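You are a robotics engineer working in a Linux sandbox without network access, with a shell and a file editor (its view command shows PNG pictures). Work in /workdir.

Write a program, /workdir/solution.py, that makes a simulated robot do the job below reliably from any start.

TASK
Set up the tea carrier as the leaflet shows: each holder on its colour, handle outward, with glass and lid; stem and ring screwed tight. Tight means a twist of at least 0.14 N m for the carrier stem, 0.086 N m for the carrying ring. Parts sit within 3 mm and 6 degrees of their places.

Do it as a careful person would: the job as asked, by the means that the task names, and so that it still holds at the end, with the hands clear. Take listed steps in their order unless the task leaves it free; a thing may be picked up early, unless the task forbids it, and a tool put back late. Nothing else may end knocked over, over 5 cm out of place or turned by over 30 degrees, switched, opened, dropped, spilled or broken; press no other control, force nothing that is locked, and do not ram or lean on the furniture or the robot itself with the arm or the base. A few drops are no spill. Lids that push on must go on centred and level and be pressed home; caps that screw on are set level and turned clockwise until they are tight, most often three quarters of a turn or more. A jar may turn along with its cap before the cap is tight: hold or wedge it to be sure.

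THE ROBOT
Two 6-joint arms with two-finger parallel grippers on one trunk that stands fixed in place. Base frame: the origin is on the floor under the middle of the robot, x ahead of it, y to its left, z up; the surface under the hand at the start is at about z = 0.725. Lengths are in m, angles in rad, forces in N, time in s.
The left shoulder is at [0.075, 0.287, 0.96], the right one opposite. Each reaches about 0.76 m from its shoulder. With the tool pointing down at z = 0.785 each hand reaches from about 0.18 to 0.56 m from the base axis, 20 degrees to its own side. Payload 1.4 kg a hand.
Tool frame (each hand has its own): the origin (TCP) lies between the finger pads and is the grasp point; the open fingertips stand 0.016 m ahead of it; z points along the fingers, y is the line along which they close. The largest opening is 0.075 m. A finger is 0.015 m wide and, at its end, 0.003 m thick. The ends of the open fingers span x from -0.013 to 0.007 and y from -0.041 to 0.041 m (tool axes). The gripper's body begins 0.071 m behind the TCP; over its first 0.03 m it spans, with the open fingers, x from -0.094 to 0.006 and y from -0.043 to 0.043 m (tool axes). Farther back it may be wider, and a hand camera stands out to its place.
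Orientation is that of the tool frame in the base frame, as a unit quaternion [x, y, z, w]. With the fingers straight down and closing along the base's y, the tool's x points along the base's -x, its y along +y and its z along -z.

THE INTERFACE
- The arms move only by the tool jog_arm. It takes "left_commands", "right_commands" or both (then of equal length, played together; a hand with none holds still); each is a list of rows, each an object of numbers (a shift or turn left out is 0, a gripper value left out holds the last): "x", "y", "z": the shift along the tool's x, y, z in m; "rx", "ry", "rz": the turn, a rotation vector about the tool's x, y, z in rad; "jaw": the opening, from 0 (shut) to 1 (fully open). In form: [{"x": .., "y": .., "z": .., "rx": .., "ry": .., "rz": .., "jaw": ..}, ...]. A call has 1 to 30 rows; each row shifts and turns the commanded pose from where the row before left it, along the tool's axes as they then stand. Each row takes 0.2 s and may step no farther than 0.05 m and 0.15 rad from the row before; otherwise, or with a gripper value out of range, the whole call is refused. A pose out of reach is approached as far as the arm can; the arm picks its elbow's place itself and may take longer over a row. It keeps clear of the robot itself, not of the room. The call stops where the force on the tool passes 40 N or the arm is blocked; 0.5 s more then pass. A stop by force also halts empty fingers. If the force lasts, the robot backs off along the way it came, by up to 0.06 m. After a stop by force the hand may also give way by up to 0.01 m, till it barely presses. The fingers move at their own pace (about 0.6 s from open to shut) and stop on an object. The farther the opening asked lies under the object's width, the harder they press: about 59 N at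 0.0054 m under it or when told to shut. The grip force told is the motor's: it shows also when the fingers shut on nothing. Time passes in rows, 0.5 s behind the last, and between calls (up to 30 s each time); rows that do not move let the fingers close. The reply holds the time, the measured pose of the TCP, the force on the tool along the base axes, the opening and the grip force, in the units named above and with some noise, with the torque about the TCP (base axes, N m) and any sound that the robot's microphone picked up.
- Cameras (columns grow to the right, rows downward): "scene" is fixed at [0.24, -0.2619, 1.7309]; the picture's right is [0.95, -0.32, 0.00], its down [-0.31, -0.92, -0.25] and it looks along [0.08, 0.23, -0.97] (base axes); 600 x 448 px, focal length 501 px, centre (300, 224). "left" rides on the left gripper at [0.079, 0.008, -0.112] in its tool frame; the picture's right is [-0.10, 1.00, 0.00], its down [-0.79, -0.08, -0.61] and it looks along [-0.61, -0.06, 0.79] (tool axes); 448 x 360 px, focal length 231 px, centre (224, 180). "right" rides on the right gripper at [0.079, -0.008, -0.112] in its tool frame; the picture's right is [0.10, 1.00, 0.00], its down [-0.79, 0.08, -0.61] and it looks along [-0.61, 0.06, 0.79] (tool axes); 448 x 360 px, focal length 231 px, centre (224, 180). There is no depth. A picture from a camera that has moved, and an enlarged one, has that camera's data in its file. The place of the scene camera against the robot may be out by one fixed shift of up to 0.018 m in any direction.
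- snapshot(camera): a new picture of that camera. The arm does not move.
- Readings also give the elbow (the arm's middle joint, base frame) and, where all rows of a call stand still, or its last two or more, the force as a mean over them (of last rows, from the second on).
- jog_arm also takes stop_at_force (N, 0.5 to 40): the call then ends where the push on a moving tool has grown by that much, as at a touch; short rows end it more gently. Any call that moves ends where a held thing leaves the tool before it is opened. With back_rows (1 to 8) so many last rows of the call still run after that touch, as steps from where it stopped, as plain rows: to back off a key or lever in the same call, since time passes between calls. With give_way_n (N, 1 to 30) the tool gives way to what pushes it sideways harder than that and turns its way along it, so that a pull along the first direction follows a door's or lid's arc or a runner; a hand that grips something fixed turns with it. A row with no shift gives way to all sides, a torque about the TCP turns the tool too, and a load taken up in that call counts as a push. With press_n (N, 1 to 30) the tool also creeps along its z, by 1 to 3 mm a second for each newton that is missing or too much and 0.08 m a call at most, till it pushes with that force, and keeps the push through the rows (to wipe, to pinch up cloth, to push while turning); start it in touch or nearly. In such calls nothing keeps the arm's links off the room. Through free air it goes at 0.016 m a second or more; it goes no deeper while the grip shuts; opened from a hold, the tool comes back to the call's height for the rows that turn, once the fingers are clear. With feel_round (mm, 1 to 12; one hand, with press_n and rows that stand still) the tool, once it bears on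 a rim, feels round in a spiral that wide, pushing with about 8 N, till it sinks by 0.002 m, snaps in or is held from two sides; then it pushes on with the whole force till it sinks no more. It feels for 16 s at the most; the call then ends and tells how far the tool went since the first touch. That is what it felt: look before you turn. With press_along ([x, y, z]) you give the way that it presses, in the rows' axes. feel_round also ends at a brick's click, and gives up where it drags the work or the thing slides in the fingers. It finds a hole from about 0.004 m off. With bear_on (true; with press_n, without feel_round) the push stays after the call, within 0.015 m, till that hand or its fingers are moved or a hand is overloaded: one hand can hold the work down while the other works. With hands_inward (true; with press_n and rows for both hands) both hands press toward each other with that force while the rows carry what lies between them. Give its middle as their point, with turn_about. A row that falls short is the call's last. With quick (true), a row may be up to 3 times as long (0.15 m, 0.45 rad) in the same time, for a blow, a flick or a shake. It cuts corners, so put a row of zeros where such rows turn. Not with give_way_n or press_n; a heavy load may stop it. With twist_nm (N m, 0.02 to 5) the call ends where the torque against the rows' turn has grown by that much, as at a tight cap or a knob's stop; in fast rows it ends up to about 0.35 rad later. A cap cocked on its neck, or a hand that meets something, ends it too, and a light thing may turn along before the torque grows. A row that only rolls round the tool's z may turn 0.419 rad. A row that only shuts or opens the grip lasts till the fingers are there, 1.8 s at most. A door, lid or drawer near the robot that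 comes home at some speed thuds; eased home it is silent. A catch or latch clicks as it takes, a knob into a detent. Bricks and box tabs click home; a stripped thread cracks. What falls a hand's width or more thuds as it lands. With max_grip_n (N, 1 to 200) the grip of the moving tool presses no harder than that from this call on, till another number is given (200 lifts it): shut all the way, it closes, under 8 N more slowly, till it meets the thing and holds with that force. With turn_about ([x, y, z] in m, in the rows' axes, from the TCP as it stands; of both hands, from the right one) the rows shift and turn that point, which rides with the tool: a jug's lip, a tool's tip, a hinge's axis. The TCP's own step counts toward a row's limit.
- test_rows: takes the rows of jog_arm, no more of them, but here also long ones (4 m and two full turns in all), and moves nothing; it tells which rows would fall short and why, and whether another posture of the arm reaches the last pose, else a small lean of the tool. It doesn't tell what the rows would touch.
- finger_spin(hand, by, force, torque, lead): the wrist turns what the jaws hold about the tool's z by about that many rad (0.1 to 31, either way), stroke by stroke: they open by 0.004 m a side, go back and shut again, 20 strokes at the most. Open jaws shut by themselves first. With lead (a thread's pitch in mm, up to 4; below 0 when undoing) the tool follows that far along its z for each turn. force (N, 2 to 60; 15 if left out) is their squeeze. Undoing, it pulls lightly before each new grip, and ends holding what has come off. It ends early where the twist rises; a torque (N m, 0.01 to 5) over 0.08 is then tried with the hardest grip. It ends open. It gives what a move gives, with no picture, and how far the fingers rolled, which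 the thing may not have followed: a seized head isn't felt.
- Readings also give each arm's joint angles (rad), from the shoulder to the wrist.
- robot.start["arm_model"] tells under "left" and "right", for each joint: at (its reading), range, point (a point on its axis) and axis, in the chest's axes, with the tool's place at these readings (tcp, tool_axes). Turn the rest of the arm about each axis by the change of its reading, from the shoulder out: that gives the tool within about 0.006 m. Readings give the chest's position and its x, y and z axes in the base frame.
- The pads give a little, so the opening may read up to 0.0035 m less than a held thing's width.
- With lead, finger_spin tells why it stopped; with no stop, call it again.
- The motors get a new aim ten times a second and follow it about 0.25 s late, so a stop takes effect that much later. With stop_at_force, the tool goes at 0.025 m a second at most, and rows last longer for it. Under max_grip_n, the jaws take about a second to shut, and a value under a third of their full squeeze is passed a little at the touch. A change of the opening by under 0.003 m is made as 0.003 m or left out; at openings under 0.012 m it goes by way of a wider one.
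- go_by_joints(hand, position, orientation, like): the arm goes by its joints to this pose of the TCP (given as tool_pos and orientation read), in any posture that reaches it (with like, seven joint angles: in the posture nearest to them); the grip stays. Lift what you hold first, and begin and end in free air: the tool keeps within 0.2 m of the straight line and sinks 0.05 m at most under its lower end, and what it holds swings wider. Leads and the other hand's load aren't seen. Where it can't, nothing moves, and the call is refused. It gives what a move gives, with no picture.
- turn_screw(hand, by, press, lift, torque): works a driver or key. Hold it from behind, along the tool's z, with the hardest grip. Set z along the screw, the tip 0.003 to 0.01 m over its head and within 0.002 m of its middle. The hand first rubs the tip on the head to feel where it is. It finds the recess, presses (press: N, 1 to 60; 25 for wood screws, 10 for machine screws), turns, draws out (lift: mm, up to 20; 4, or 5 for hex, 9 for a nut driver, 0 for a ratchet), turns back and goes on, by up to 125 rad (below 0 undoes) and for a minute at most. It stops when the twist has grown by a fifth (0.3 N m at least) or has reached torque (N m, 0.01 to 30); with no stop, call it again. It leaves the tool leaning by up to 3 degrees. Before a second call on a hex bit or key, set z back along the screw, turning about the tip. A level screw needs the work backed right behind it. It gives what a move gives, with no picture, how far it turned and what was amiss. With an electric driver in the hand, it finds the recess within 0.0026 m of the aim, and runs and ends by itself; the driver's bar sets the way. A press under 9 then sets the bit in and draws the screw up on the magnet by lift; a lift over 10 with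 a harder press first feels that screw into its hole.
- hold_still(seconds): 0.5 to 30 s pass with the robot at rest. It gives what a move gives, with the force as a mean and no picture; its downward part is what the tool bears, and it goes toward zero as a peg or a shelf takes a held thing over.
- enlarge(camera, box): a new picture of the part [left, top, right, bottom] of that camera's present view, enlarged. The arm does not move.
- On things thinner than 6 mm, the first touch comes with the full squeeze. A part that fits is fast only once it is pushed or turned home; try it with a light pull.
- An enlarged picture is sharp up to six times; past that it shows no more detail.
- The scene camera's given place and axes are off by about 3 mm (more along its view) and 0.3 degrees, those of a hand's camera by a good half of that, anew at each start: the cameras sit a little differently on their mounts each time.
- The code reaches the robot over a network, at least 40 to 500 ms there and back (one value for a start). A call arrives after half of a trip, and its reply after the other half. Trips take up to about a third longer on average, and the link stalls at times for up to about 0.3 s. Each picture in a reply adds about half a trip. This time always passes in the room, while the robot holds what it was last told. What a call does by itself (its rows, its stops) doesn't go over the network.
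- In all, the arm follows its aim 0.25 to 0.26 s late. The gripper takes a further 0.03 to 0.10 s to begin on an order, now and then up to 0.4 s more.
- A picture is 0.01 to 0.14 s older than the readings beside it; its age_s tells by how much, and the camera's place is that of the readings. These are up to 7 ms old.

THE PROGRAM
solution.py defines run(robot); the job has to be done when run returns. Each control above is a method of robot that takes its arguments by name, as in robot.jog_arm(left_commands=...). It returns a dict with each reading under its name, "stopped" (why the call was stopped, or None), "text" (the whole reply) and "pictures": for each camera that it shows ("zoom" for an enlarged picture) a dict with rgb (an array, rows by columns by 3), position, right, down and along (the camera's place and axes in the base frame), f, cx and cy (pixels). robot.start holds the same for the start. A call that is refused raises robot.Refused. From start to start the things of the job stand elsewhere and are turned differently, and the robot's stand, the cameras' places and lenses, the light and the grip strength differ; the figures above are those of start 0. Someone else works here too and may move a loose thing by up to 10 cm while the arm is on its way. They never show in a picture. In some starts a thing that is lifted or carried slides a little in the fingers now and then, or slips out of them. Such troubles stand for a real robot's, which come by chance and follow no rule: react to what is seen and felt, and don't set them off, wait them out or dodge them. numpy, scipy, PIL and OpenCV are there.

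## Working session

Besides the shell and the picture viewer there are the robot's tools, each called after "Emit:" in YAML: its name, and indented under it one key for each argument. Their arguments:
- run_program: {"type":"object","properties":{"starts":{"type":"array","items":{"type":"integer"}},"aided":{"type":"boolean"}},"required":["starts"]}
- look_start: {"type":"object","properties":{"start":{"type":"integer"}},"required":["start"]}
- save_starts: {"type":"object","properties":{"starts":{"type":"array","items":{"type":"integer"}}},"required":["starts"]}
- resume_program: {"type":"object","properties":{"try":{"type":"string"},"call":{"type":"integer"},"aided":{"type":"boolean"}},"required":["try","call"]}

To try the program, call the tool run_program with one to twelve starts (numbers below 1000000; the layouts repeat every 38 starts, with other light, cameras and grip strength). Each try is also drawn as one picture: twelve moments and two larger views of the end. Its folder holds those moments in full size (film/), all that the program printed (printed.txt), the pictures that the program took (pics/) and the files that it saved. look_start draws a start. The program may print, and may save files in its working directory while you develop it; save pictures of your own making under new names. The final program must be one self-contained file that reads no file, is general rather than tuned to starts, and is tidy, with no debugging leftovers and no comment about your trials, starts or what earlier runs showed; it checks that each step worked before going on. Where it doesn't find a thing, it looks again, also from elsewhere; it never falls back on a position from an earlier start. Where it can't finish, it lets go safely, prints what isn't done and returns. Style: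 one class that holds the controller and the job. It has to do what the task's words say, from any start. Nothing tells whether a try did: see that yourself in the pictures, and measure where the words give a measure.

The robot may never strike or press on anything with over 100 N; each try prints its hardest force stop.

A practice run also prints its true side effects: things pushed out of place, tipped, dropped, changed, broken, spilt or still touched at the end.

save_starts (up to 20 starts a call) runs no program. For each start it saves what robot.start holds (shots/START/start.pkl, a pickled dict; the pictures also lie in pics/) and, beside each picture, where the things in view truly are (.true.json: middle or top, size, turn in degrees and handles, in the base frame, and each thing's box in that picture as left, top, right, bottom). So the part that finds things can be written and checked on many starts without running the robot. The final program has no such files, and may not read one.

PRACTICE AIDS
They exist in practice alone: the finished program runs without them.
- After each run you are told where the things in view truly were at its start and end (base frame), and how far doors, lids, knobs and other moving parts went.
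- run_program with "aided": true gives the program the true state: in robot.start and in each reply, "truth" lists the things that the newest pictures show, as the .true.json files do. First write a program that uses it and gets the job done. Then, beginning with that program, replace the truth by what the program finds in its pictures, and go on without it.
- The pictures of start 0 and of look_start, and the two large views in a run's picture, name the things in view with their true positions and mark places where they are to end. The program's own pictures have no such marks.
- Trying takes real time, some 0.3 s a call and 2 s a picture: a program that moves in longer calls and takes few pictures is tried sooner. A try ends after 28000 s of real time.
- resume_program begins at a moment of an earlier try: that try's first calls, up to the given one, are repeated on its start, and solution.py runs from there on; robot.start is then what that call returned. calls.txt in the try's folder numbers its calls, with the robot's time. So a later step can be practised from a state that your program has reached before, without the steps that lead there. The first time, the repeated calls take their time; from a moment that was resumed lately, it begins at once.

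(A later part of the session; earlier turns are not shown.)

```bash
cd /workdir; cat src/f_moving.py; cat src/d_room.py
```

```text
    # ------------------------------------------------------------ moving

    def true_joints(self, arm, tool=None):
        """The arm's true joint angles, now or for tool poses."""
        if tool is None:
            return arm.joints + arm.terms @ self.state[arm.slot]
        return joints_for(inv(self.pose(arm.parent)) @ tool)

    def tool_at(self, arm, joints):
        return self.pose(arm.parent) @ links(joints)[..., -1, :, :]

    def limits(self, arm):
        offsets = self.state[arm.slot][:6]
        return np.maximum(JOINT_LOW + offsets, JOINT_LOW - [1, 1, 0.1, 1, 1, 1]) + 0.035, JOINT_HIGH + offsets - 0.035

    def slack(self, arm, joints):
        """How far the joints are within their limits."""
        low, high = self.limits(arm)
        return np.minimum(joints - low, high - joints).min(-1)

    def obstacles(self, *but):
        """The solids of all known things that no hand holds."""
        left_out = [id(thing) for thing in but + tuple(arm.held for arm in self.arms)]
        return [Item(pose=pose @ solid.pose, half=solid.half) for thing in self.known() if id(thing) not in left_out
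                for pose in [self.pose(thing)] for solid in SOLIDS[thing.kind]]

    def clearance(self, arm, joints, opening, obstacles, load=None):
        """Least gap between the arm, with its load, and the table or the obstacles, for each row of joints."""
        chain = self.pose(arm.parent) @ links(joints)
        balls = gripper_balls(opening)
        if load is not None:
            points = moved(self.pose(load, arm), surface_points(SOLIDS[load.kind]))
            balls = np.vstack([balls, np.c_[points, np.zeros(len(points))]])
        points = moved(chain[:, -1], balls[:, :3])
        heights = points[..., 2] - TABLE + 0.012 * (balls[:, 3] == 0)
        gaps = np.minimum(distance_to(obstacles + STAND, points), heights) - balls[:, 3]
        forearm = np.linspace(chain[:, 2, :3, 3], chain[:, 3, :3, 3], 7, axis=1)
        return np.minimum(gaps.min(1), distance_to(obstacles, forearm).min(1) - 0.045)

    def jog(self, arm, path, opening=None, still=1, **options):
        """Takes the arm through rows of true joint angles. Returns why it stopped, if it did."""
        aims = []
        for joints in path:
            read = joints - arm.terms @ self.state[arm.slot]
            aims.append(arm.parent.pose @ links(joints - self.error_terms(arm, read) @ self.state[arm.slot])[-1])
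        rows = []
        for start, end in zip([arm.reading] + aims, aims):
            step = change_between(np.eye(4), inv(start) @ end)
            count = int(max(norm(step[:3]) / 0.048, norm(step[3:]) / 0.145)) + 1
            rows += [dict(zip(("x", "y", "z", "rx", "ry", "rz"), (step / count).tolist())) for _ in range(count)]
        rows += [{"x": 0.0} for _ in range(still)]
        if opening is not None:
            rows[0]["jaw"] = float(np.clip(opening / WIDEST, 0, 1))
        for first in range(0, len(rows), 30):
            self.note(self.robot.jog_arm(**{arm.name + "_commands": rows[first:first + 30]}, **options))
            if self.reply["stopped"]:
                break
        return self.reply["stopped"]

    def move(self, arm, path, **options):
        if self.jog(arm, path, **options):
            raise RuntimeError("the %s arm was stopped: %s" % (arm.name, self.reply["stopped"]))

    def line(self, arm, goal, step=0.015):
        """Joint rows along the straight line from where the tool is to the goal."""
        start = self.pose(arm)
        change = change_between(start, goal)
        count = int(max(norm(change[:3]) / step, norm(change[3:]) / 0.1)) + 1
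        return self.true_joints(arm, np.array([nudged(start, change * (k + 1) / count) for k in range(count)]))

    def rise(self, arm, height):
        if height:
            self.move(arm, self.line(arm, shift(height * UP) @ self.pose(arm), 8 * MM))

    def rise_clear(self, arm, least, opening):
        """Rises by least or more, till the hand at that opening and its load are clear of the things round them."""
        heights = np.arange(least, 0.09, 4 * MM)
        joints = self.true_joints(arm, shift(np.outer(heights, UP)) @ self.pose(arm))
        self.rise(arm, heights[np.minimum(self.clearance(arm, joints, opening, self.obstacles(), arm.held), 0.012).argmax()])

    def through(self, arm, stations):
        """Joint rows that pass the stations, evenly and with short steps of the tool."""
        rows = []
        for start, end in zip(stations, stations[1:]):
            tools = self.tool_at(arm, np.linspace(start, end, 5))
            length = norm(np.diff(tools[:, :3, 3], axis=0), axis=1).sum()
            rows += list(np.linspace(start, end, int(max(length / 0.025, abs(end - start).max() / 0.11)) + 2)[1:])
        return np.array(rows)

    def low_way(self, arm, ends, obstacles):
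        """Stations between two postures, along which the load stays as low as the things beneath it allow."""
        first, last = self.tool_at(arm, ends)[:, :3, 3]
        count = int(max(norm((last - first)[:2]) / 0.02, abs(ends[1] - ends[0]).max() / 0.15)) + 3
        tools = self.tool_at(arm, np.linspace(*ends, count))
        tools[:, :3, 3] = np.linspace(first, last, count)
        heights = self.clearance_below(arm, tools)
        aside, height = np.array(list(product(np.linspace(-0.06, 0.06, 7), np.arange(LOW, max(heights.max(), 0.11) + 0.04, 0.013)))).T
        offsets = np.outer(aside, unit(np.cross(UP, last - first))) + np.outer(height, UP)
        joints = self.true_joints(arm, shift(offsets - heights[:, None, None] * UP) @ tools[:, None])
        gaps = self.clearance(arm, joints.reshape(-1, 6), arm.opening, obstacles, arm.held).reshape(count, -1)
        costs = height + 20 * np.maximum(0.02 - gaps, 0) + 9 * (self.slack(arm, joints) < 0)
        costs[[0, -1]] += 99 * abs(aside) + 3 * abs(height - heights[[0, -1], None])
        steps, origins = 60 * ((offsets[:, None] - offsets) ** 2).sum(-1), []
        for k in range(1, count):
            origins.append((costs[k - 1] + steps).argmin(1))
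            costs[k] += (costs[k - 1] + steps).min(1)
        cells = [costs[-1].argmin()]
        for origin in origins[::-1]:
            cells.insert(0, origin[cells[0]])
        self.say("  low", (height[cells] * 1e3).round().astype(int), (aside[cells] * 100).round().astype(int), round(gaps[range(count), cells].min() * 1e3)) #DEV
        return joints[range(count), cells]

    def route(self, arm, goal):
        """A free way to the goal's joint angles: low with a load, else up, across and down, else bent at random."""
        start, obstacles = self.true_joints(arm), self.obstacles()
        ends = np.array([start, goal])
        least = min(self.clearance(arm, ends, arm.opening, obstacles, arm.held).min() - 2 * MM, 0.012)

        def judged(stations):
            stations = np.clip(stations, *self.limits(arm))
            rows = self.through(arm, [start, *stations, goal])
            gaps = self.clearance(arm, np.vstack([rows, (rows[1:] + rows[:-1]) / 2]), arm.opening, obstacles, arm.held)
            cost = (np.maximum(0.025 - gaps, 0) ** 2).sum() * 1e4 + 3e3 * max(least - gaps.min(), 0) + 0.05 * len(rows)
            return Item(stations=stations, rows=rows, cost=cost, gap=gaps.min())

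        tools = self.tool_at(arm, ends)
        heights, ways = self.clearance_below(arm, tools), [self.low_way(arm, ends, obstacles)] if arm.held else []
        if heights.min() > 0.1 or norm(tools[0, :2, 3] - tools[1, :2, 3]) < 0.04:
            ways.append(np.array([(start + goal) / 2]))
        for back, height in product((0, 0.06, 0.14), (0.085, 0.11, 0.14, 0.2, 0.25)):
            raised = shift(np.outer(np.maximum(height - heights, 0), UP)) @ tools
            ways.append(self.true_joints(arm, np.r_[raised, shift(-back * heading(ends[:, 0])) @ raised][[0, 2, 3, 1]]))
        best = judged(ways[0])
        for count in range(1, 500):
            if best.gap > least:
                break
            bend = self.random.normal(0, 0.15, best.stations.shape) * (self.random.random(best.stations.shape) < 0.15)
            best = min(best, judged(ways[count] if count < len(ways) else best.stations + bend), key=lambda way: way.cost)
        if count > len(ways) or (arm.held and count > 1): self.say("ROUTE", count, best.gap, least) #DEV
        if best.gap < min(least, 3 * MM):
            raise RuntimeError("no free way for the %s arm" % arm.name)
        return best.rows

    def clearance_below(self, arm, tools):
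        """Height over the table of the lowest point of the gripper and its load."""
        points = gripper_balls(arm.opening)
        lowest = (moved(tools, points[:, :3])[..., 2] - points[:, 3]).min(-1)
        if arm.held:
            load = moved(self.pose(arm.held, arm), surface_points(SOLIDS[arm.held.kind]))
            lowest = np.minimum(lowest, moved(tools, load)[..., 2].min(-1))
        return lowest - TABLE

    def travel(self, arm, goal, opening=0.0):
        """Goes to the goal's joint angles, once the other arm is out of the way. An empty hand opens that far."""
        for other in self.arms:
            if other is not arm:
                self.park(other)
        arm.parked = False
        if not arm.held and abs(arm.opening - opening) > 3 * MM:
            self.rise_clear(arm, 0, opening)
            self.jog(arm, [], opening)
        self.move(arm, self.route(arm, goal))

    def park(self, arm):
        if not arm.parked:
            outward = np.sign(SHOULDERS[arm.name][1]) * 0.9
            rest = shift(SHOULDERS[arm.name] + 0.25 * heading(outward) + 0.06 * UP) @ pointing(outward, 0)
            self.jog(arm, self.route(arm, self.true_joints(arm, rest)), still=0)
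            arm.parked = True

    def vantages(self, arm, point, distances, lowest=0.1):
        """Postures from which the camera sees the point past the fingers, with the view's slant and length."""
        toward = bearing(point - SHOULDERS[arm.name])
        yaw, tilt, distance = np.array(list(product(toward + np.linspace(-1.8, 1.8, 13), np.arange(-0.45, 1, 0.15), distances))).T
        tools = pointing(yaw, tilt)
        sight = tools[:, :3, :3] @ SIGHT
        tools = shift(point - distance[:, None] * sight) @ tools @ shift(-arm.camera.pose[:3, 3])
        joints = self.true_joints(arm, tools)
        keep = (self.slack(arm, joints) > 0.05) & (self.clearance_below(arm, tools) > lowest)
        if keep.any():
            keep[keep] = self.clearance(arm, joints[keep], arm.opening, self.obstacles(), arm.held) > 0.025
        return Item(joints=joints[keep], tools=tools[keep], sight=sight[keep], slant=np.arccos(-sight[keep, 2]), distance=distance[keep])

    def look_at(self, arm, point, breadth):
        """A view, from where the arm is, that shows about that breadth round the point."""
        whole = Item(pose=self.pose(arm.camera), f=arm.lens.f, centre=arm.lens.centre)
        pixels = project(whole, point + breadth / 2 * np.r_[np.eye(3), -np.eye(3)])
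        zoom = min((arm.lens.size / np.ptp(pixels, axis=0)).min(), 6)
        return self.picture(arm, (pixels.min(0) + pixels.max(0)) / 2, zoom)

# ---------------------------------------------------------------- room to move

def cylinder(low, high, radius, pose=np.eye(4)):
    return Item(pose=pose @ shift(MM * UP * (low + high) / 2), half=MM * np.array([radius, (high - low) / 2]))


def box(low, high, pose=np.eye(4)):
    return Item(pose=pose @ shift(MM * np.add(low, high) / 2), half=MM * np.subtract(high, low) / 2)


LEAFLET_SLOPE = spin(1, -60 * DEGREE)
SOLIDS = {
    "tray": [cylinder(0, 12, 104), cylinder(12, 18, 4)],
    "holder": [cylinder(0, 36, 24), box((24, -3, 10), (42, 3, 35))],
    "glass": [cylinder(0, 40, 21), cylinder(40, 78, 25.5)],
    "lid": [cylinder(0, 9, 27), cylinder(9, 12, 17), cylinder(12, 27, 7)],
    "bowl": [cylinder(0, 30, 28)],
    "cover": [cylinder(0, 8, 29), cylinder(8, 20, 10)],
    "stem": [cylinder(0, 36, 11), cylinder(36, 112, 5.5), cylinder(112, 125, 14), cylinder(125, 180, 4)],
    "ring": [cylinder(0, 12, 11.2), cylinder(-3, 3, 19, shift((0, 0, 0.033)) @ spin(0, np.pi / 2))],
    "block": [cylinder(0, 38, 43)],
    "leaflet": [box((0, -215, -150), (305, 215, 2), LEAFLET_SLOPE)],
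}
STAND = [box((-200, -435, 797), (174, 435, 863))] + [cylinder(-100, 260, 75, shift(at)) for at in SHOULDERS.values()]


def gripper_balls(opening):
    """Balls (x, y, z, radius) that enclose the gripper and its camera, in the tool frame."""
    finger = []
    for z in (16, 11, 5, -2, -10, -19, -29, -39, -50, -60):
        back = np.interp(z, (-60, -45, -25, 16), (-94, -60, -40, -13))
        for x in np.linspace(7, back, int((7 - back) / (14 - z / 2.5)) + 3):
            finger += [(x, opening / MM / 2 + y, z, 0) for y in (0, 3 + (16 - z) * 17 / 76)]
    body = [(x, y, -88, 17) for x, y in product((-80, -56, -32, -8), (-36, -12, 12, 36))]
    wrist = [(-44, 0, -125, 32), (-44, 0, -160, 32), (-44, 0, -200, 38), (-100, 0, -190, 42), (-80, 0, -120, 22)]
    camera = [(79, -12, -112, 15), (79, 12, -112, 15)] + [(x, 0, -112, 8) for x in (0, 15, 30, 45, 60)]
    return MM * np.vstack([finger, np.array(finger) * [1, -1, 1, 1], body, wrist, camera])


def surface_points(solids):
    points = []
    for solid in solids:
        if len(solid.half) == 3:
            local = np.array(list(product((-1, 1), repeat=3))) * solid.half
        else:
            rim = solid.half[0] * heading(np.arange(0, 6.28, min(0.8, 0.01 / solid.half[0])))
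            local = np.vstack([rim + z * UP for z in np.linspace(-1, 1, int(solid.half[1] / 0.01) + 2) * solid.half[1]])
        points.append(moved(solid.pose, local))
    return np.vstack(points)


def distance_to(solids, points, far=0.05):
    """Distance from each point to the nearest solid, negative inside. Points come in rows of near neighbours."""
    least = np.full(points.shape[:-1], far + 0.045)
    low, high = points.min(-2), points.max(-2)
    for solid in solids:
        middle = solid.pose[:3, 3]
        near = norm(np.clip(middle, low, high) - middle, axis=-1) < norm(solid.half) + far + 0.045
        if near.any():
            local = abs((points[near] - middle) @ solid.pose[:3, :3])
            if len(solid.half) == 2:
                local = np.stack([np.hypot(local[..., 0], local[..., 1]), local[..., 2]], -1)
            beyond = local - solid.half
            least[near] = np.minimum(least[near], norm(np.maximum(beyond, 0), axis=-1) + np.minimum(beyond.max(-1), 0))
    return least


# ---------------------------------------------------------------- grasps

YAWS, TILTS = np.arange(0, 360, 10) * DEGREE, np.r_[-90, -40:66:5, 75, 90] * DEGREE
TURNED = np.add.outer(range(len(YAWS)), range(len(YAWS))) % len(YAWS)
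CLOCKWISE = TURNED[-np.arange(19)]
RISE, LOW = 0.045, 0.022
LEAST_SLIDE = DEGREE * np.array([0.6, 1.5, 1.5, 1.5, 1.2, 1.2])


def grip_for(kind, tips, top, width, widest, depth, press=4, proud=3, rest=np.eye(4), yaws=range(len(YAWS)), body=None):
    """The grasps of a part that has the pose rest on the table, by yaw and tilt.

    In mm: to what height the fingertips reach down from what top, the part's width there and at most above,
    how deep it sinks into its place, how far it is pressed on, how proud of its seat it may seem to stop and,
    if its turn matters, the radius of its round body."""
    bite = MM * np.c_[-3 + 7 * np.clip(TILTS / 0.8, -1, 1), 0 * TILTS, 12 + 0 * TILTS]
    poses = pointing(*np.meshgrid(YAWS, TILTS, indexing="ij")) @ shift(-bite)
    lowest = moved(poses, MM * np.array([(7, 0, 16), (-13, 0, 16)]))[..., 2].min(-1)
    poses[..., 2, 3] += tips * MM - lowest
    poses = inv(rest) @ poses
    balls = np.vstack([gripper_balls((widest + more) * MM) for more in (6, 16)])
    gaps = (distance_to(SOLIDS[kind], moved(poses, balls[:, :3])) - balls[:, 3]).min(-1)
    usable = (gaps > 2 * MM) & np.isin(range(len(YAWS)), yaws)[:, None]
    return Item(poses=poses, costs=np.where(usable, (TILTS / 0.6) ** 2, np.inf), rest=rest, width=width * MM,
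                height=moved(inv(rest), (tips + 8) * MM * UP)[2], hover=(top - tips + 4) * MM,
                wide=(widest + 16) * MM, loose=(widest + 8) * MM, depth=depth * MM, press=press * MM, proud=proud * MM,
                axis=abs(rest[2, :3]).argmax(), body=body and body * MM)


GRIPS = {
    "holder": grip_for("holder", 15, 36, 48, 48, 8, body=27),
    "glass": grip_for("glass", 54, 78, 49, 51, 32, proud=6),
    "lid": grip_for("lid", 15.5, 27, 14, 14, 2.5, press=1.5, proud=3.5),
    "stem": grip_for("stem", 109, 125, 28, 28, 5.5),
    "bowl": grip_for("bowl", 8, 30, 56, 56, 55),
    "cover": grip_for("cover", 10.5, 20, 20, 20, 30),
    "ring": grip_for("ring", 25, 52, 38, 38, 6, yaws=(9, 27), body=12),
}
LYING_RING = grip_for("ring", 0.5, 24, 38, 38, 6, rest=LYING, body=21)
# Of the parts that screw on: the grasps for turning, how high over its seat the thread starts, and the twist to
# reach (N m). The ring is best taken by its flat faces, square or a little ahead, else across its loop.
THREADS = {
    "stem": Item(grip=GRIPS["stem"], start=4 * MM, twist=0.27),
    "ring": Item(grip=grip_for("ring", 25, 52, 38, 38, 0, yaws=(0, 9, 15, 16, 17, 18, 27, 33, 34, 35)), start=5 * MM, twist=0.22),
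}
THREADS["ring"].grip.costs[[9, 27]] += 1.5
# A part that no grasp reaches is dragged with shut fingers, hooked into it or pressed on its top.
# The height of the fingertips, and how much lower the soft arm has to aim (mm).
DRAGS = {"holder": (25, 2), "lid": (24, 16), "bowl": (19, 2), "cover": (17, 16), "ring": (-1, 2)}
DRAG_TOOLS = np.array([pointing(yaw, tilt) @ spin(2, roll) @ shift((0.003, 0, -0.016))
                       for yaw, tilt, roll in product(YAWS, np.arange(5, 80, 10) * DEGREE, YAWS[::3])])
DRAG_TOOLS[:, 2, 3] += 0.01 * abs(DRAG_TOOLS[:, 2, 0]) + 0.003 * abs(DRAG_TOOLS[:, 2, 1])
```

```bash
cd /workdir; cat src/e_filter.py
```

```text
# ---------------------------------------------------------------- the job

def spreads(across, height, lean, yaw):
    """Standard deviations of a pose, from mm and degrees."""
    return np.array([across * MM, across * MM, height * MM, lean * DEGREE, lean * DEGREE, yaw * DEGREE])


# Spread of each joint's error: offset, give per N m, half its play, and what varies with posture.
JOINT_ERRORS = DEGREE * np.array([[1.5, 1.5, 1.5, 3.0, 3.0, 3.0], [0.0, 0.1, 0.15, 0.6, 0.6, 0.3],
                                  [0.15, 0.03, 0.03, 0.05, 0.1, 0.1], [0.04, 0.05, 0.07, 0.08, 0.08, 0.08]])
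WIDEST = 0.075
ROUGH, FINE = (8, 6, 4, 3, 2, 1.5, 1, 1), (3, 2, 1.5, 1, 1)
SIGHT = np.array([-np.sin(0.28), 0, np.cos(0.28)])


class TeaCarrierJob:
    def __init__(self, robot):
        self.robot, self.random = robot, np.random.default_rng(0)
        self.state, self.covariance = np.zeros(0), np.zeros((0, 0))
        self.arms = [self.add_arm(name) for name in SHOULDERS]
        self.note(robot.start)
        for arm in self.arms:
            picture = robot.start["pictures"][arm.name]
            arm.lens = Item(f=picture["f"], centre=np.array([picture["cx"], picture["cy"]]),
                            size=np.array(np.shape(picture["rgb"])[1::-1]))
            arm.camera = self.add_frame(arm, inv(arm.reading) @ camera_pose(picture), spreads(1.5, 1.5, 0.2, 0.2))
            arm.grip = self.add_frame(arm, np.eye(4), np.zeros(6))
        self.things, self.footings = [], []
        self.tray, self.leaflet, self.block = map(self.add_thing, ("tray", "leaflet", "block"))
        self.parts = []
        for kind, height in SEAT_HEIGHTS.items():
            seats = zip(COLOURS, SOCKETS) if kind in ("holder", "glass", "lid") else [(None, np.eye(4))]
            self.parts += [self.add_thing(kind, colour, shift(height * MM * UP) @ seat) for colour, seat in seats]
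        self.stem, self.ring = self.parts[15], self.parts[18]

    # ------------------------------------------------------------ estimate

    def add_unknowns(self, spread):
        self.state = np.r_[self.state, 0 * spread]
        self.covariance = block_diag(self.covariance, np.diag(spread ** 2))
        return slice(len(self.state) - len(spread), len(self.state))

    def add_frame(self, parent, pose, spread, **more):
        return Item(parent=parent, pose=pose, slot=self.add_unknowns(spread), joints=None, **more)

    def add_arm(self, name):
        return Item(name=name, parent=self.add_frame(None, shift(SHOULDERS[name]), spreads(4, 4, 0.3, 0.1)),
                    slot=self.add_unknowns(JOINT_ERRORS.ravel()), joints=None, play=np.zeros(6), held=None, parked=False)

    def add_thing(self, kind, colour=None, seat=None):
        thing = self.add_frame(None, shift((0.4, 0, TABLE)), np.zeros(6), kind=kind, seat=seat, grip=GRIPS.get(kind),
                               paint=kind in LOOKS and (LOOKS[kind].coat[2] or colour), found=False, done=False,
                               support=0.0, tries=0, name="%s for the %s place" % (kind, colour) if colour else kind)
        self.things.append(thing)
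        return thing

    def known(self):
        return [thing for thing in self.things if thing.found]

    def reset(self, frame, parent, pose, spread):
        """Starts afresh on a frame's pose, which is given relative to the parent."""
        frame.parent, frame.pose = parent, pose
        self.state[frame.slot] = self.covariance[frame.slot] = self.covariance[:, frame.slot] = 0
        self.loosen(frame, spread)

    def loosen(self, frame, spread):
        self.covariance[frame.slot, frame.slot] += np.diag(spread ** 2)

    @staticmethod
    def error_terms(arm, joints):
        return np.hstack([np.eye(6), np.diag(gravity_torques(joints)), np.diag(arm.play), np.eye(6)])

    def pose(self, frame, within=None):
        """A frame's pose in the room or within another frame. An arm's frame is its tool."""
        if frame is None:
            return np.eye(4)
        own = nudged(frame.pose, self.state[frame.slot]) if frame.joints is None else links(self.true_joints(frame))[-1]
        pose = self.pose(frame.parent) @ own
        return pose if within is None else inv(self.pose(within)) @ pose

    def twist_slope(self, frame):
        """How a frame's twist in the room depends on the unknowns."""
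        if frame is None:
            return np.zeros((6, len(self.state)))
        above, slope = self.pose(frame.parent), self.twist_slope(frame.parent)
        if frame.joints is None:
            axes = above[:3, :3]
            slope[:, frame.slot] = np.block([[axes, np.cross(self.pose(frame)[:3, 3], axes.T).T], [0 * axes, axes]])
        else:
            slope[:, frame.slot] = joint_twists(above @ links(self.true_joints(frame))) @ frame.terms
        return slope

    def slope_between(self, frame, other):
        """How the frame's shift and turn against the other depend on the unknowns."""
        slope = self.twist_slope(frame) - self.twist_slope(other)
        slope[:3] += np.cross(slope[3:].T, self.pose(frame)[:3, 3]).T
        return slope

    def suggest(self, frame, other, pose, spread):
        """Corrects the estimate by word that the frame, as judged from the other, has this pose in the room."""
        slope = self.slope_between(frame, other)
        link = self.covariance @ slope.T
        gain = link @ inv(slope @ link + np.diag(spread ** 2))
        self.state += gain @ change_between(self.pose(frame), pose)
        self.covariance -= gain @ link.T

    def note(self, reply):
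        """Takes in the readings of a reply."""
        self.reply = reply
        for arm in self.arms:
            arm.reading = shift(reply[arm.name + "_tool_pos"])
            arm.reading[:3, :3] = Rotation.from_quat(reply[arm.name + "_orientation"]).as_matrix()
            arm.opening = reply[arm.name + "_opening"]
            joints = joints_for(inv(arm.parent.pose) @ arm.reading)
            step = joints - (joints if arm.joints is None else arm.joints)
            arm.play = np.clip(arm.play + step / [0.002, 0.01, 0.01, 0.01, 0.01, 0.01], -1, 1)
            arm.joints, arm.terms = joints, self.error_terms(arm, joints)
            kept, varying = np.exp(-norm(step) / 0.3), np.arange(arm.slot.stop - 6, arm.slot.stop)
            self.state[varying] *= kept
            self.covariance[varying] *= kept
            self.covariance[:, varying] *= kept
            self.covariance[varying, varying] += (1 - kept ** 2) * JOINT_ERRORS[-1] ** 2

    # ------------------------------------------------------------ seeing

    def picture(self, arm, middle=None, zoom=1.0):
        """A view from the arm's camera, enlarged round the pixel middle."""
        if zoom < 1.1:
            return self.make_view(arm, self.robot.snapshot(camera=arm.name)["pictures"][arm.name])
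        half = arm.lens.size / zoom / 2
        middle = np.clip(middle, half, arm.lens.size - half)
        reply = self.robot.enlarge(camera=arm.name, box=np.r_[middle - half, middle + half].tolist())
        return self.make_view(arm, reply["pictures"]["zoom"])

    def make_view(self, arm, picture):
        tone = cv2.GaussianBlur(np.sqrt(np.asarray(picture["rgb"], np.float32) / 255), (0, 0), 0.7)
        view = Item(arm=arm, tone=tone, f=picture["f"], centre=np.array([picture["cx"], picture["cy"]]) - 0.5,
                    pose=self.pose(arm.camera, arm), free=np.zeros(tone.shape[:2], np.uint8))
        view.free[3:-3, 3:-3] = 1
        for hull in gripper_hulls(arm.opening):
            margins = np.vstack([hull + 1.5 * MM * side for side in np.r_[np.eye(3), -np.eye(3)]])
            cv2.fillConvexPoly(view.free, cv2.convexHull(project(view, margins).astype(np.int32)), 0)
        view.edges = edge_directions(tone, 0.008) * view.free[..., None]
        view.pose = self.pose(arm.camera)
        return view

    def screens(self, view, thing, pose):
        """The opaque bodies of other things that may stand between the camera and the thing at this pose."""
        eye, corners = view.pose[:3, 3], moved(pose, surface_points(SOLIDS[thing.kind]))
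        bodies = [Item(**{**vars(body), "pose": place @ body.pose}) for other in self.known() if other is not thing
                  for place in [self.pose(other)] for body in SHAPES.get(other.kind, ()) if not body.clear]
        return [body for body in bodies if may_hide(body, corners, eye)]

    def trace(self, view, thing):
        pose = self.pose(thing)
        return Item(thing=thing, **vars(edges_in_view(view, thing.kind, pose, self.screens(view, thing, pose))))

    def lay_over(self, view, trace):
        """Puts a trace where the present estimate has it in the picture."""
        trace.pose = self.pose(trace.thing)
        trace.slope = self.slope_between(trace.thing, view.arm.camera)
        trace.range = norm(trace.pose[:3, 3] - view.pose[:3, 3])
        trace.pixels, trace.normals = pixels_of(view, trace, trace.pose)

    def weigh(self, view, trace, offset, spread):
        """What the picture's edges tell about a trace's pose: information, pull, and the noise of the whole."""
        found, weight = nearest_edges(view, trace.pixels + offset, trace.normals, spread)
        trace.support = np.mean(weight * np.exp(-0.5 * found ** 2))
        weight = weight / np.hypot(1, found / spread) / (0.7 + spread)
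        points = moved(trace.pose, trace.points)
        local = moved(inv(view.pose), points)
        gradient = np.c_[trace.normals, -(trace.normals * local[:, :2]).sum(1) / local[:, 2]] * view.f / local[:, 2:]
        gradient = gradient @ view.pose[:3, :3].T
        rows = np.c_[gradient, np.cross(points - trace.pose[:3, 3], gradient)] * weight[:, None]
        size = points.std(0).max() + MM
        depth = (trace.pose[:3, 3] - view.pose[:3, 3]) * 0.1 * MM / size
        noise = np.diag(np.repeat([0.1 * MM, 0.15 * MM / size], 3) ** 2)
        noise[:3, :3] += np.outer(depth, depth)
        return rows.T @ rows, rows.T @ ((found + trace.normals @ offset) * weight), noise

    def guess(self, view, thing):
        """A random state that the estimate allows, as far as it bears on the thing's place in the view."""
        slope = self.slope_between(thing, view.arm.camera)
        link = self.covariance @ slope.T
        root = np.linalg.cholesky(slope @ link + 1e-8 * np.eye(6))
        return self.state + link @ inv(root.T) @ self.random.normal(0, 1.4, 6)

    def match(self, view, things, rounds, guess):
        """Corrects the estimate by a view, begun from a guess. Each thing's support tells how well it shows."""
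        before, self.state = self.state, guess
        view.pose = self.pose(view.arm.camera)
        for thing in things:
            thing.support = 0.0
        traces = [trace for trace in (self.trace(view, thing) for thing in things) if len(trace.points) >= 15]
        for count, spread in enumerate(rounds if traces else ()):
            facts = []
            for trace in traces:
                self.lay_over(view, trace)
                offset = np.zeros(2)
                if count == 0:
                    doubt = np.sqrt(np.trace(trace.slope[:3] @ self.covariance @ trace.slope[:3].T) / 2)
                    offset = best_offset(view, trace.pixels, trace.normals, doubt * view.f / trace.range + 0.5)[0]
                facts.append(self.weigh(view, trace, offset, spread))
            slope = np.vstack([trace.slope for trace in traces])
            informations, pulls, noises = zip(*facts)
            information, link = block_diag(*informations), self.covariance @ slope.T
            gain = link @ inv(np.eye(len(slope)) + information @ (slope @ link + block_diag(*noises)))
            self.state = before + gain @ (np.concatenate(pulls) + information @ slope @ (self.state - before))
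            view.pose = self.pose(view.arm.camera)
        seen = [trace for trace in traces if trace.support > LEAST_SUPPORT[trace.thing.kind]]
        if not traces or len(seen) < len(traces):
            self.state = before
            traces.sort(key=lambda trace: trace.support / LEAST_SUPPORT[trace.thing.kind])
            return seen and self.match(view, [trace.thing for trace in traces[1:]], rounds, guess)
        covariance = self.covariance - gain @ information @ link.T
        self.covariance = (covariance + covariance.T) / 2
        for trace in seen:
            trace.thing.support = trace.support
        return seen

    def fit_turn(self, view, part, span):
        """Turns a part about its round body, by up to span degrees, till its handle or hub lies on edges."""
        if not part.grip.body or not part.support:
            return
        rest, pose, scores = part.grip.rest, self.pose(part), []
        turns, screens = inv(rest) @ spin(2, np.arange(-span, span) * DEGREE) @ rest, self.screens(view, part, pose)
        for row in turns.reshape(-1, 10, 4, 4):
            edges = edges_in_view(view, part.kind, pose @ row[5], screens)
            outer = norm(moved(rest, edges.points)[:, :2], axis=1) > part.grip.body
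            edges = Item(points=edges.points[outer], tangents=edges.tangents[outer])
            scores += [agreement(view, *pixels_of(view, edges, pose @ turn)) for turn in row]
        self.scores = np.array(scores) #DEV
        if max(scores) > max(0.38, 1.1 * scores[span]):
            self.say("  turned", part.name, np.argmax(scores) - span, round(max(scores), 2), round(scores[span], 2)) #DEV
            part.pose = part.pose @ turns[np.argmax(scores)]

    def follow(self, view, things, frame, spread, guesses, doubt=0.12):
        """Matches things that ride on a frame which may have shifted by about spread. Returns whether any shows.

        An outline can lock on the wrong edges, so the match is also begun from so many random guesses."""
        state, covariance, outcomes = self.state, self.covariance, []
        for count in range(2 + guesses):
            self.state, self.covariance, share = state.copy(), covariance.copy(), min(count, 1)
            self.loosen(frame, share * spread)
            seen = self.match(view, things, ROUGH if count else FINE, self.guess(view, things[0]) if count > 1 else state)
            outcomes.append(Item(worth=sum(trace.support * len(trace.points) for trace in seen) * (1 - doubt * share),
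                                 state=self.state, covariance=self.covariance, supports=[thing.support for thing in things]))
        best = max(outcomes, key=lambda outcome: outcome.worth)
        self.state, self.covariance = best.state, best.covariance
        view.pose = self.pose(view.arm.camera)
        for thing, support in zip(things, best.supports):
            thing.support = support
        return best.worth > 0
```

```bash
cd /workdir; ls runs | tail -15; ls runs/031_40 | head -20; ls dev; cat dev/mm.py; cat dev/chk.py; cat dev/up.py
```

```text
030_start49
030_start51
030_start53
030_start56
030_start57
031_start39
031_start40
031_start41
031_start43
031_start45
031_start47
031_start50
031_start52
031_start54
031_start55
__pycache__
brieflog.py
build.py
cal0.py
cal1.py
cal2.py
cal3.py
cal4.py
cal5.py
chk.py
det1.py
det2.py
det3.py
det4.py
det5.py
e1.py
e2.py
e3.py
e4.py
ed.py
ekf1.py
exp.py
fall.py
fit.py
fric.py
geo.py
gl.py
inj.py
lib.py
m.png
m1.png
m2.png
m3.png
mm.py
mon.sh
mont.py
mv.py
plan1.py
plan2.py
plan3.py
plot.py
shapes.py
sol_dev.py
src_027
src_028
strip.py
sum.py
sv.py
sv2.py
t1.py
t10.py
t11.py
t12.py
t13.py
t14.py
t15.py
t16.py
t17.py
t18.py
t19.py
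t2.py
t20.py
t21.py
t22.py
t23.py
t24.py
t25.py
t26.py
t27.py
t28.py
t29.py
t3.py
t30.py
t31.py
t32.py
t33.py
t34.py
t4.py
t5.py
t6.py
t7.py
t8.py
t9.py
tune.py
up.py
vis0.py
wrap.py
"montage over runs: cols scale RUN:call ..."
import sys,glob,os
sys.path.insert(0,'/workdir/dev')
from wrap import *
from lib import montage
ims=[];lab=[]
for a in sys.argv[3:]:
    r,n=a.split(':');run=glob.glob('/workdir/runs/%s'%r.replace('_','_start'))[0];raw=n.startswith('r');n=n.lstrip('r');lo,hi=(n.split('-')*2)[:2]
    for n in range(int(lo),int(hi)+1):
        f='%s/over/%04d.jpg'%(run,n);g='%s/views/%04d.pkl'%(run,n)
        if os.path.exists(f) and not raw: ims.append(cv2.imread(f)[...,::-1])
        elif os.path.exists(g): ims.append(cv2.resize(cv2.imdecode(pickle.load(open(g,'rb'))[2]['rgb'],1),None,fx=2,fy=2,interpolation=cv2.INTER_CUBIC))
        else: continue
        lab.append('%s:%d'%(r,n))
montage(ims,'/workdir/dev/m.png',int(sys.argv[1]),float(sys.argv[2])/2,lab)
"per-run summary of threads, mishaps, worst judged"
import sys,glob,re
for run in sorted(glob.glob('/workdir/runs/%s*'%sys.argv[1]),key=lambda r:int(r.split('start')[-1])):
    L=[re.sub(' +',' ',l.strip()).replace('[ ','[') for l in open(run+'/log.txt')]
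    out=[]
    for k in('stem','ring'):
        st=[(i,l) for i,l in enumerate(L) if ' STROKE ' in l and ' %s '%k in l]
        if not st: out.append(k+' none');continue
        i=st[-1][0];rd=[l for l in L[:i] if 'READINGS' in l][-1].split('READINGS')[1]
        z=lambda l:re.findall(r'\[([^\]]*)\]',l)[0].split()[2]
        j=[l for l in L if 'JUDGED %s'%k in l][-1].split()
        out.append('%s n%d z %s>%s%s mis %s'%(k,len(st),z(st[0][1]),z(st[-1][1]),rd,j[-1]))
    last={}
    for l in L:
        if ' JUDGED ' in l: last[re.split(' True| False',l.split('JUDGED ')[1])[0]]=float(l.split()[-1])
    print(run.split('start')[-1],' | '.join(out),'| worst',max(last.values()),'redo',sum(' False ' in l and 'JUDGED' in l for l in L),'relay',sum(' relay ' in l for l in L))
    for l in L:
        if re.search('MISHAP|MISSING|STOP|Traceback',l): print('    ',l[:130])
"upper-case log lines"
import sys,glob,re
for run in sorted(glob.glob('/workdir/runs/%s*'%sys.argv[1].replace('_','_start')),key=lambda r:int(r.split('start')[-1])):
    print('==',run[14:])
    for l in open(run+'/log.txt'):
        l=re.sub(r'(\.\d\d)\d+',r'\1',re.sub(' +',' ',l.strip()).replace('[ ','[').replace(' ]',']')).replace(' for the','').replace(' place','');w=l.split()
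        if len(w)>2 and w[2].isupper() and w[2] not in sys.argv[2:]+['CHECKPOINT','STROKE']: print(w[0],' '.join(w[2:])[:150])ls: cannot access 'runs/031_40': No such file or directory
```

```bash
cd /workdir; awk '$1>=870 && $1<=900' runs/031_start40/log.txt | sed 's/  */ /g' | cut -c1-200; cat dev/wrap.py
```

```text
870 t1891 twist [-0.13, -0.04, 0.01] [-1.4, 1.6, 0.2] 5.0 [ 0.68 -6.05 224.26]
871 t1892 twist [-0.11, 0.01, 0.04] [-1.0, 0.1, -1.1] 5.0 [ -1.02 -5.69 224.47]
873 t1894 follow 873 [169, 170] 0.2s cover:0.63 [ 0.6 0.2 -0.2] ring:0.60 [ 0.6 0.2 -0.5]
873 t1894 STROKE 5 ring 0.6 [ -0. -0. 182.6] [ 0.1 -0.2 -98.6] [ 391.9 -144.8 724.9] [ 0.1 0. 179.8]
874 t1898 back [-46.16 44.42] 50.0 [ 1.27 0.76 -1.03 -0.15 0.01 0.06]
877 t1902 twist [-0.09, 0.07, 0.04] [-1.1, 2.2, 0.9] 36.5 [ 3.53 -2.79 222.29]
878 t1904 twist [0.02, -0.05, 0.05] [-1.0, 0.0, 1.3] 36.5 [ 2.62 -3.88 222.27]
879 t1905 twist [-0.03, 0.03, 0.04] [1.3, -0.2, 0.3] 36.5 [ 1.44 -4.65 222.76]
880 t1907 twist [-0.09, -0.02, 0.04] [-0.3, 1.8, 0.4] 36.5 [ 0.44 -4.41 222.71]
881 t1908 twist [0.03, 0.09, 0.05] [-0.3, 0.2, 0.6] 36.5 [ -1.26 -4.11 222.79]
883 t1910 follow 883 [180, 198] 0.2s cover:0.66 [-0.8 -0.4 0.4] ring:0.57 [-0.8 -0.4 0.1]
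883 t1910 STROKE 6 ring 0.57 [ 0. 0. 182.3] [ -0.1 0.1 162.9] [ 391.9 -144.8 724.9] [ 0.1 0. 179.8]
884 t1914 back [-54.99 36.03] 50.0 [-1.47 0.59 -2.27 -0.25 -0.02 -0.6 ]
887 t1918 twist [0.1, 0.11, -0.01] [-0.4, 0.9, 0.1] 4.7 [ 5.16 -4.5 221.05]
888 t1920 twist [0.1, 0.03, -0.01] [-1.3, 0.6, 1.0] 4.7 [ 3.38 -5.75 221.29]
889 t1921 twist [-0.11, 0.05, 0.02] [-0.1, -1.2, 1.1] 4.7 [ 1.93 -6.41 222.12]
890 t1923 twist [-0.2, 0.03, 0.02] [-0.6, 1.5, 0.4] 4.7 [ -0.71 -6.55 221.51]
891 t1924 twist [0.15, 0.1, 0.07] [1.1, -1.7, 1.1] 4.7 [-12.34 0.5 243.71]
893 t1926 follow 893 [47, 153] 0.2s cover:0.51 [ 1.3 -5.1 1.5] ring:0.59 [ 1.4 -5.1 1.5]
893 t1926 STROKE 7 ring 0.59 [ -0.1 0. 182.4] [ 0.1 -0. -117.4] [ 393. -149.4 724.9] [ 0.1 0. 179.8]
894 t1930 back [-64.14 25.78] 45.00000000000001 [ 0.31 -0.83 10.46 -0.98 -0.77 -0.35]
895 t1932 MISHAP the ring is off its thread
897 t1934 follow 897 [402, 402, 406, 410, 296, 369, 240, 301, 401, 298, 395, 301, 248, 410] 0.7s tray:0.63 [-0.3 4.3 -1.1]
"""Development wrapper: logs, overlays, checkpoints."""
import sys,pickle,time,os,traceback
sys.path[:0]=['/workdir']
import tea
from tea import *
np.set_printoptions(precision=2,suppress=True,linewidth=200)
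class Counter:
    def __init__(s,robot,n=0): s.robot=robot;s.n=n;s.start=robot.start;s.Refused=robot.Refused
    def __getattr__(s,name):
        f=getattr(s.robot,name)
        def call(**k):
            r=f(**k);s.n+=1;return r
        return call
def overlay(J,view,things,k=2):
    im=cv2.resize(view.rgb,None,fx=k,fy=k,interpolation=cv2.INTER_CUBIC)
    for th in things:
        tr=J.trace(view,th)
        if len(tr.points):
            for u in (project(view,moved(J.pose(th),tr.points))+.5)*k-.5:
                cv2.circle(im,tuple((u*16).round().astype(int)),12,(0,255,255) if th.support else (255,0,255),-1,cv2.LINE_AA,4)
    return im
def brief(T): return '%s %s'%(np.round((T[:3,3])*1000,1),np.round(np.degrees(Rotation.from_matrix(T[:3,:3]).as_rotvec()),1))
tea.brief=brief
class Small(pickle.Pickler):
    def reducer_override(s,o):
        if type(o) is Item and hasattr(o,'hover'): return Item,(),{'axis':o.axis}
        return NotImplemented
def dump(o,f):
    with open(f,'wb') as h: Small(h).dump(o)
class Dev(TeaCarrierJob):
    depth=0;n=0;keep=True
    def say(s,*a):
        with open('log.txt','a') as f: print('%d t%.0f'%(s.robot.n,s.reply['t']),*a,file=f)
    def make_view(s,arm,picture):
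        v=super().make_view(arm,picture);v.rgb=np.asarray(picture['rgb']);v.picture={k:x for k,x in picture.items()};v.call=s.robot.n
        if s.keep:
            os.makedirs('views',exist_ok=True);pic=dict(v.picture);pic['rgb']=cv2.imencode('.png',v.rgb)[1]
            d=s.frozen();d['covariance']=d['covariance'].astype(np.float32)
            dump((d,arm.name,pic),'views/%04d.pkl'%v.call)
        return v
    def frozen(s):
        d={k:v for k,v in s.__dict__.items() if k not in('robot','views','match')};d['reply']={k:v for k,v in s.reply.items() if k not in('pictures','truth','arm_model')};return d
    def match(s,view,things,*a,**k):
        if s.depth: return super().match(view,things,*a,**k)
        pre=[s.pose(t,view.arm.camera) for t in things];s.depth=1
        try: seen=super().match(view,things,*a,**k)
        finally: s.depth=0
        s.say('match',view.call,' '.join('%s:%.2f %s'%(t.kind,t.support,np.round(view.pose[:3,:3]@(s.pose(t,view.arm.camera)-p)[:3,3]*1000,1)) for t,p in zip(things,pre)))
        if s.keep:
            os.makedirs('over',exist_ok=True);im=overlay(s,view,things);cv2.imwrite('over/%04d.jpg'%view.call,im[...,::-1],[1,85])
        return seen
    def follow(s,view,things,frame,spread,*aa):
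        pre=[s.pose(t,view.arm.camera) for t in things];s.depth=1;log=[];m=s.match
        def spy(*a,**k):
            s.depth+=1;r=m(*a,**k);s.depth-=1
            if s.depth==1: log.append(round(sum(t.support*len(t.points) for t in r)))
            return r
        s.match=spy;t0=time.process_time()
        try: seen=super().follow(view,things,frame,spread,*aa)
        finally: s.depth=0;del s.match
        s.say('follow',view.call,log,'%.1fs'%(time.process_time()-t0),' '.join('%s:%.2f %s'%(t.kind,t.support,np.round(view.pose[:3,:3]@(s.pose(t,view.arm.camera)-p)[:3,3]*1000,1)) for t,p in zip(things,pre) if t.support or len(things)==1))
        if s.keep:
            view.drawn=getattr(view,'drawn',[])+list(things)
            os.makedirs('over',exist_ok=True);im=overlay(s,view,view.drawn);cv2.imwrite('over/%04d.jpg'%view.call,im[...,::-1],[1,85])
        return seen
    def checkpoint(s,name):
        d=s.frozen();d['calls']=s.robot.n;dump(d,'cp_%s.pkl'%name);s.say('CHECKPOINT',name)
    @classmethod
    def thaw(cls,d,robot=None):
        if isinstance(d,str):
            f=d;d=pickle.load(open(d,'rb'))
            if isinstance(d,tuple): d=d[0];d['calls']=int(f[-8:-4])
        J=cls.__new__(cls);J.__dict__.update(d);J.covariance=J.covariance.astype(float);J.random=np.random.default_rng(0)
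        J.robot=Counter(robot,d['calls']) if robot else Item(n=0)
        if robot and 'left_tool_pos' in robot.start: J.note(robot.start)
        if not robot: J.keep=False;J.say=lambda *a:print(*a)
        for t in J.things:
            t.tries=getattr(t,"tries",0)
            if not hasattr(t,'paint'): t.paint=t.kind in LOOKS and (LOOKS[t.kind].coat[2] or t.colour);t.grip=LYING_RING if t.kind=='ring' else GRIPS.get(t.kind)
            elif t.grip is not None: t.grip=LYING_RING if t.grip.axis!=2 else GRIPS[t.kind]
        return J
def load_view(path,cls=Dev):
    d,name,pic=pickle.load(open(path,'rb'));J=cls.thaw(d);pic['rgb']=cv2.imdecode(pic['rgb'],1)
    return J,J.make_view([a for a in J.arms if a.name==name][0],pic)
```

```bash
cd /workdir; python dev/mm.py 4 0.7 031_40:870-897
```

```text
(no output)
```

View /workdir/dev/m.png

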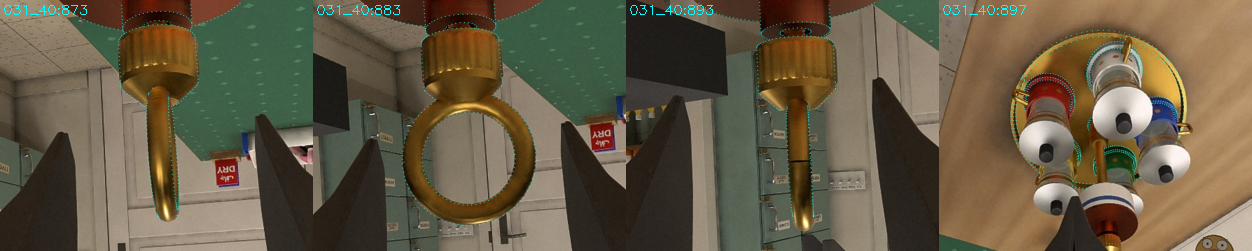

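```bash
cd /workdir; sed -n 884,897p runs/031_start40/calls.txt | cut -c1-400; echo; awk '$1>=1003 && $1<=1026' runs/031_start52/log.txt | sed 's/  */ /g' | cut -c1-200; echo;  awk '$1>=1036 && $1<=1056' runs/031_start41/log.txt | sed 's/  */ /g' | cut -c1-200
```

```text
884 1914.0 s jog_arm
885 1915.4 s jog_arm
886 1916.6 s jog_arm
887 1918.1 s jog_arm
888 1919.7 s jog_arm
889 1921.2 s jog_arm
890 1922.8 s jog_arm
891 1924.4 s jog_arm
892 1925.7 s jog_arm
893 1926.0 s enlarge
894 1930.2 s jog_arm
895 1931.7 s jog_arm
896 1934.3 s jog_arm
897 1934.5 s enlarge

1003 t2020 back [-69.22 21.14] 40.000000000000014 [-0.1 1.36 0.74 -0.31 -0.01 -0.36]
1006 t2024 twist [-0.1, 0.15, 0.03] [-1.0, -0.1, 2.3] 36.4 [ 3.56 -3.69 222.07]
1007 t2025 twist [-0.05, 0.07, -0.01] [-0.2, 0.0, -0.7] 36.4 [ 1.66 -4.95 222.66]
1008 t2027 twist [0.03, 0.28, 0.0] [-0.3, 0.7, -0.2] 36.4 [ 0.58 -5.48 222.66]
1009 t2028 twist [0.02, 0.06, 0.01] [-0.5, 0.6, 0.5] 36.4 [ -1.61 -4.63 222.53]
1011 t2029 follow 1011 [199, 197] 0.2s cover:0.74 [-0.2 -0. 0. ] ring:0.63 [-0.2 -0. -0.2]
1011 t2029 STROKE 18 ring 0.63 [ 0. -0. 179.6] [ -0.3 -0. 162.6] [ 365.3 -111.9 724.9] [ 0.1 -0. 175.8]
1012 t2034 back [-58.99 31.79] 40.000000000000014 [ 1.2 1.79 2.06 0.03 0.15 -0.34]
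1015 t2038 twist [-0.02, 0.05, 0.04] [-0.6, 1.3, 1.3] 4.9 [ 2.28 -3.23 223.46]
1016 t2039 twist [0.15, -0.01, 0.02] [-1.7, 1.5, 0.1] 4.9 [ 1.53 -4.42 222.98]
1017 t2040 twist [-0.18, 0.06, 0.01] [-0.7, 2.2, -0.8] 4.9 [ 0.4 -3.93 223.65]
1018 t2042 twist [-0.18, 0.02, 0.03] [0.1, 2.4, 0.1] 4.9 [ -0.48 -3.72 223.85]
1019 t2043 twist [-0.08, 0.14, 0.0] [2.1, -1.3, 0.7] 4.9 [ -2.74 -3.87 224.21]
1021 t2045 follow 1021 [163, 163] 0.2s cover:0.78 [-0.1 -0.1 0.3] ring:0.52 [-0. -0.1 -0. ]
1021 t2045 STROKE 19 ring 0.52 [ -0.1 0. 179.4] [ 0. -0.1 -117.1] [ 365.3 -111.9 724.9] [ 0.1 -0. 175.8]
1022 t2049 back [-68.27 22.1 ] 40.000000000000014 [ 2.07 -0.09 6.66 -0.79 -0.56 -0.21]
1023 t2051 MISHAP the ring is off its thread
1025 t2053 follow 1025 [461, 461, 462, 460, 461, 461, 460, 459, 460, 458, 460, 460, 461, 460] 0.8s tray:0.67 [ 1.6 -0.1 0.7]

1036 t1916 twist [0.04, 0.14, 0.25] [0.5, -1.9, -0.1] 4.5 [ 4.94 -3.24 217.18]
1039 t1918 READINGS [0.25, 0.23, 0.22, 0.19]
1040 t1919 twist [-0.03, -0.11, 0.41] [-0.6, -1.5, -0.4] 4.8 [ 4.1 -3.18 217.09]
1043 t1922 READINGS [0.41, 0.35, 0.33, 0.33]
1045 t1923 follow 1045 [203, 203] 0.2s cover:0.74 [-0.1 -0.1 -0.1] ring:0.67 [-0.1 -0.1 -0.3]
1045 t1923 STROKE 23 ring 0.67 [ 0. 0. 178.5] [ 0. 0.1 -44.2] [430.7 -32.4 724.8] [ 0.1 -0. 178.6]
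1047 t1924 follow 1047 [201, 202] 0.2s cover:0.72 [ 0.2 -0.1 0.3] ring:0.66 [ 0.2 -0.1 0.3]
1047 t1924 JUDGED ring True 0.66 [0. 0. 0.3] [ 0. 0.3 -44.2] 0.12
1051 t1931 follow 1051 [0, 0] 0.5s 
1051 t1931 MISHAP the tray is not where it was
1056 t1945 follow 1056 [0, 0, 0, 0, 0, 90, 0, 0, 0, 0, 0, 0, 0, 46] 0.6s tray:0.50 [-97.2 8.7 -0.1]
```

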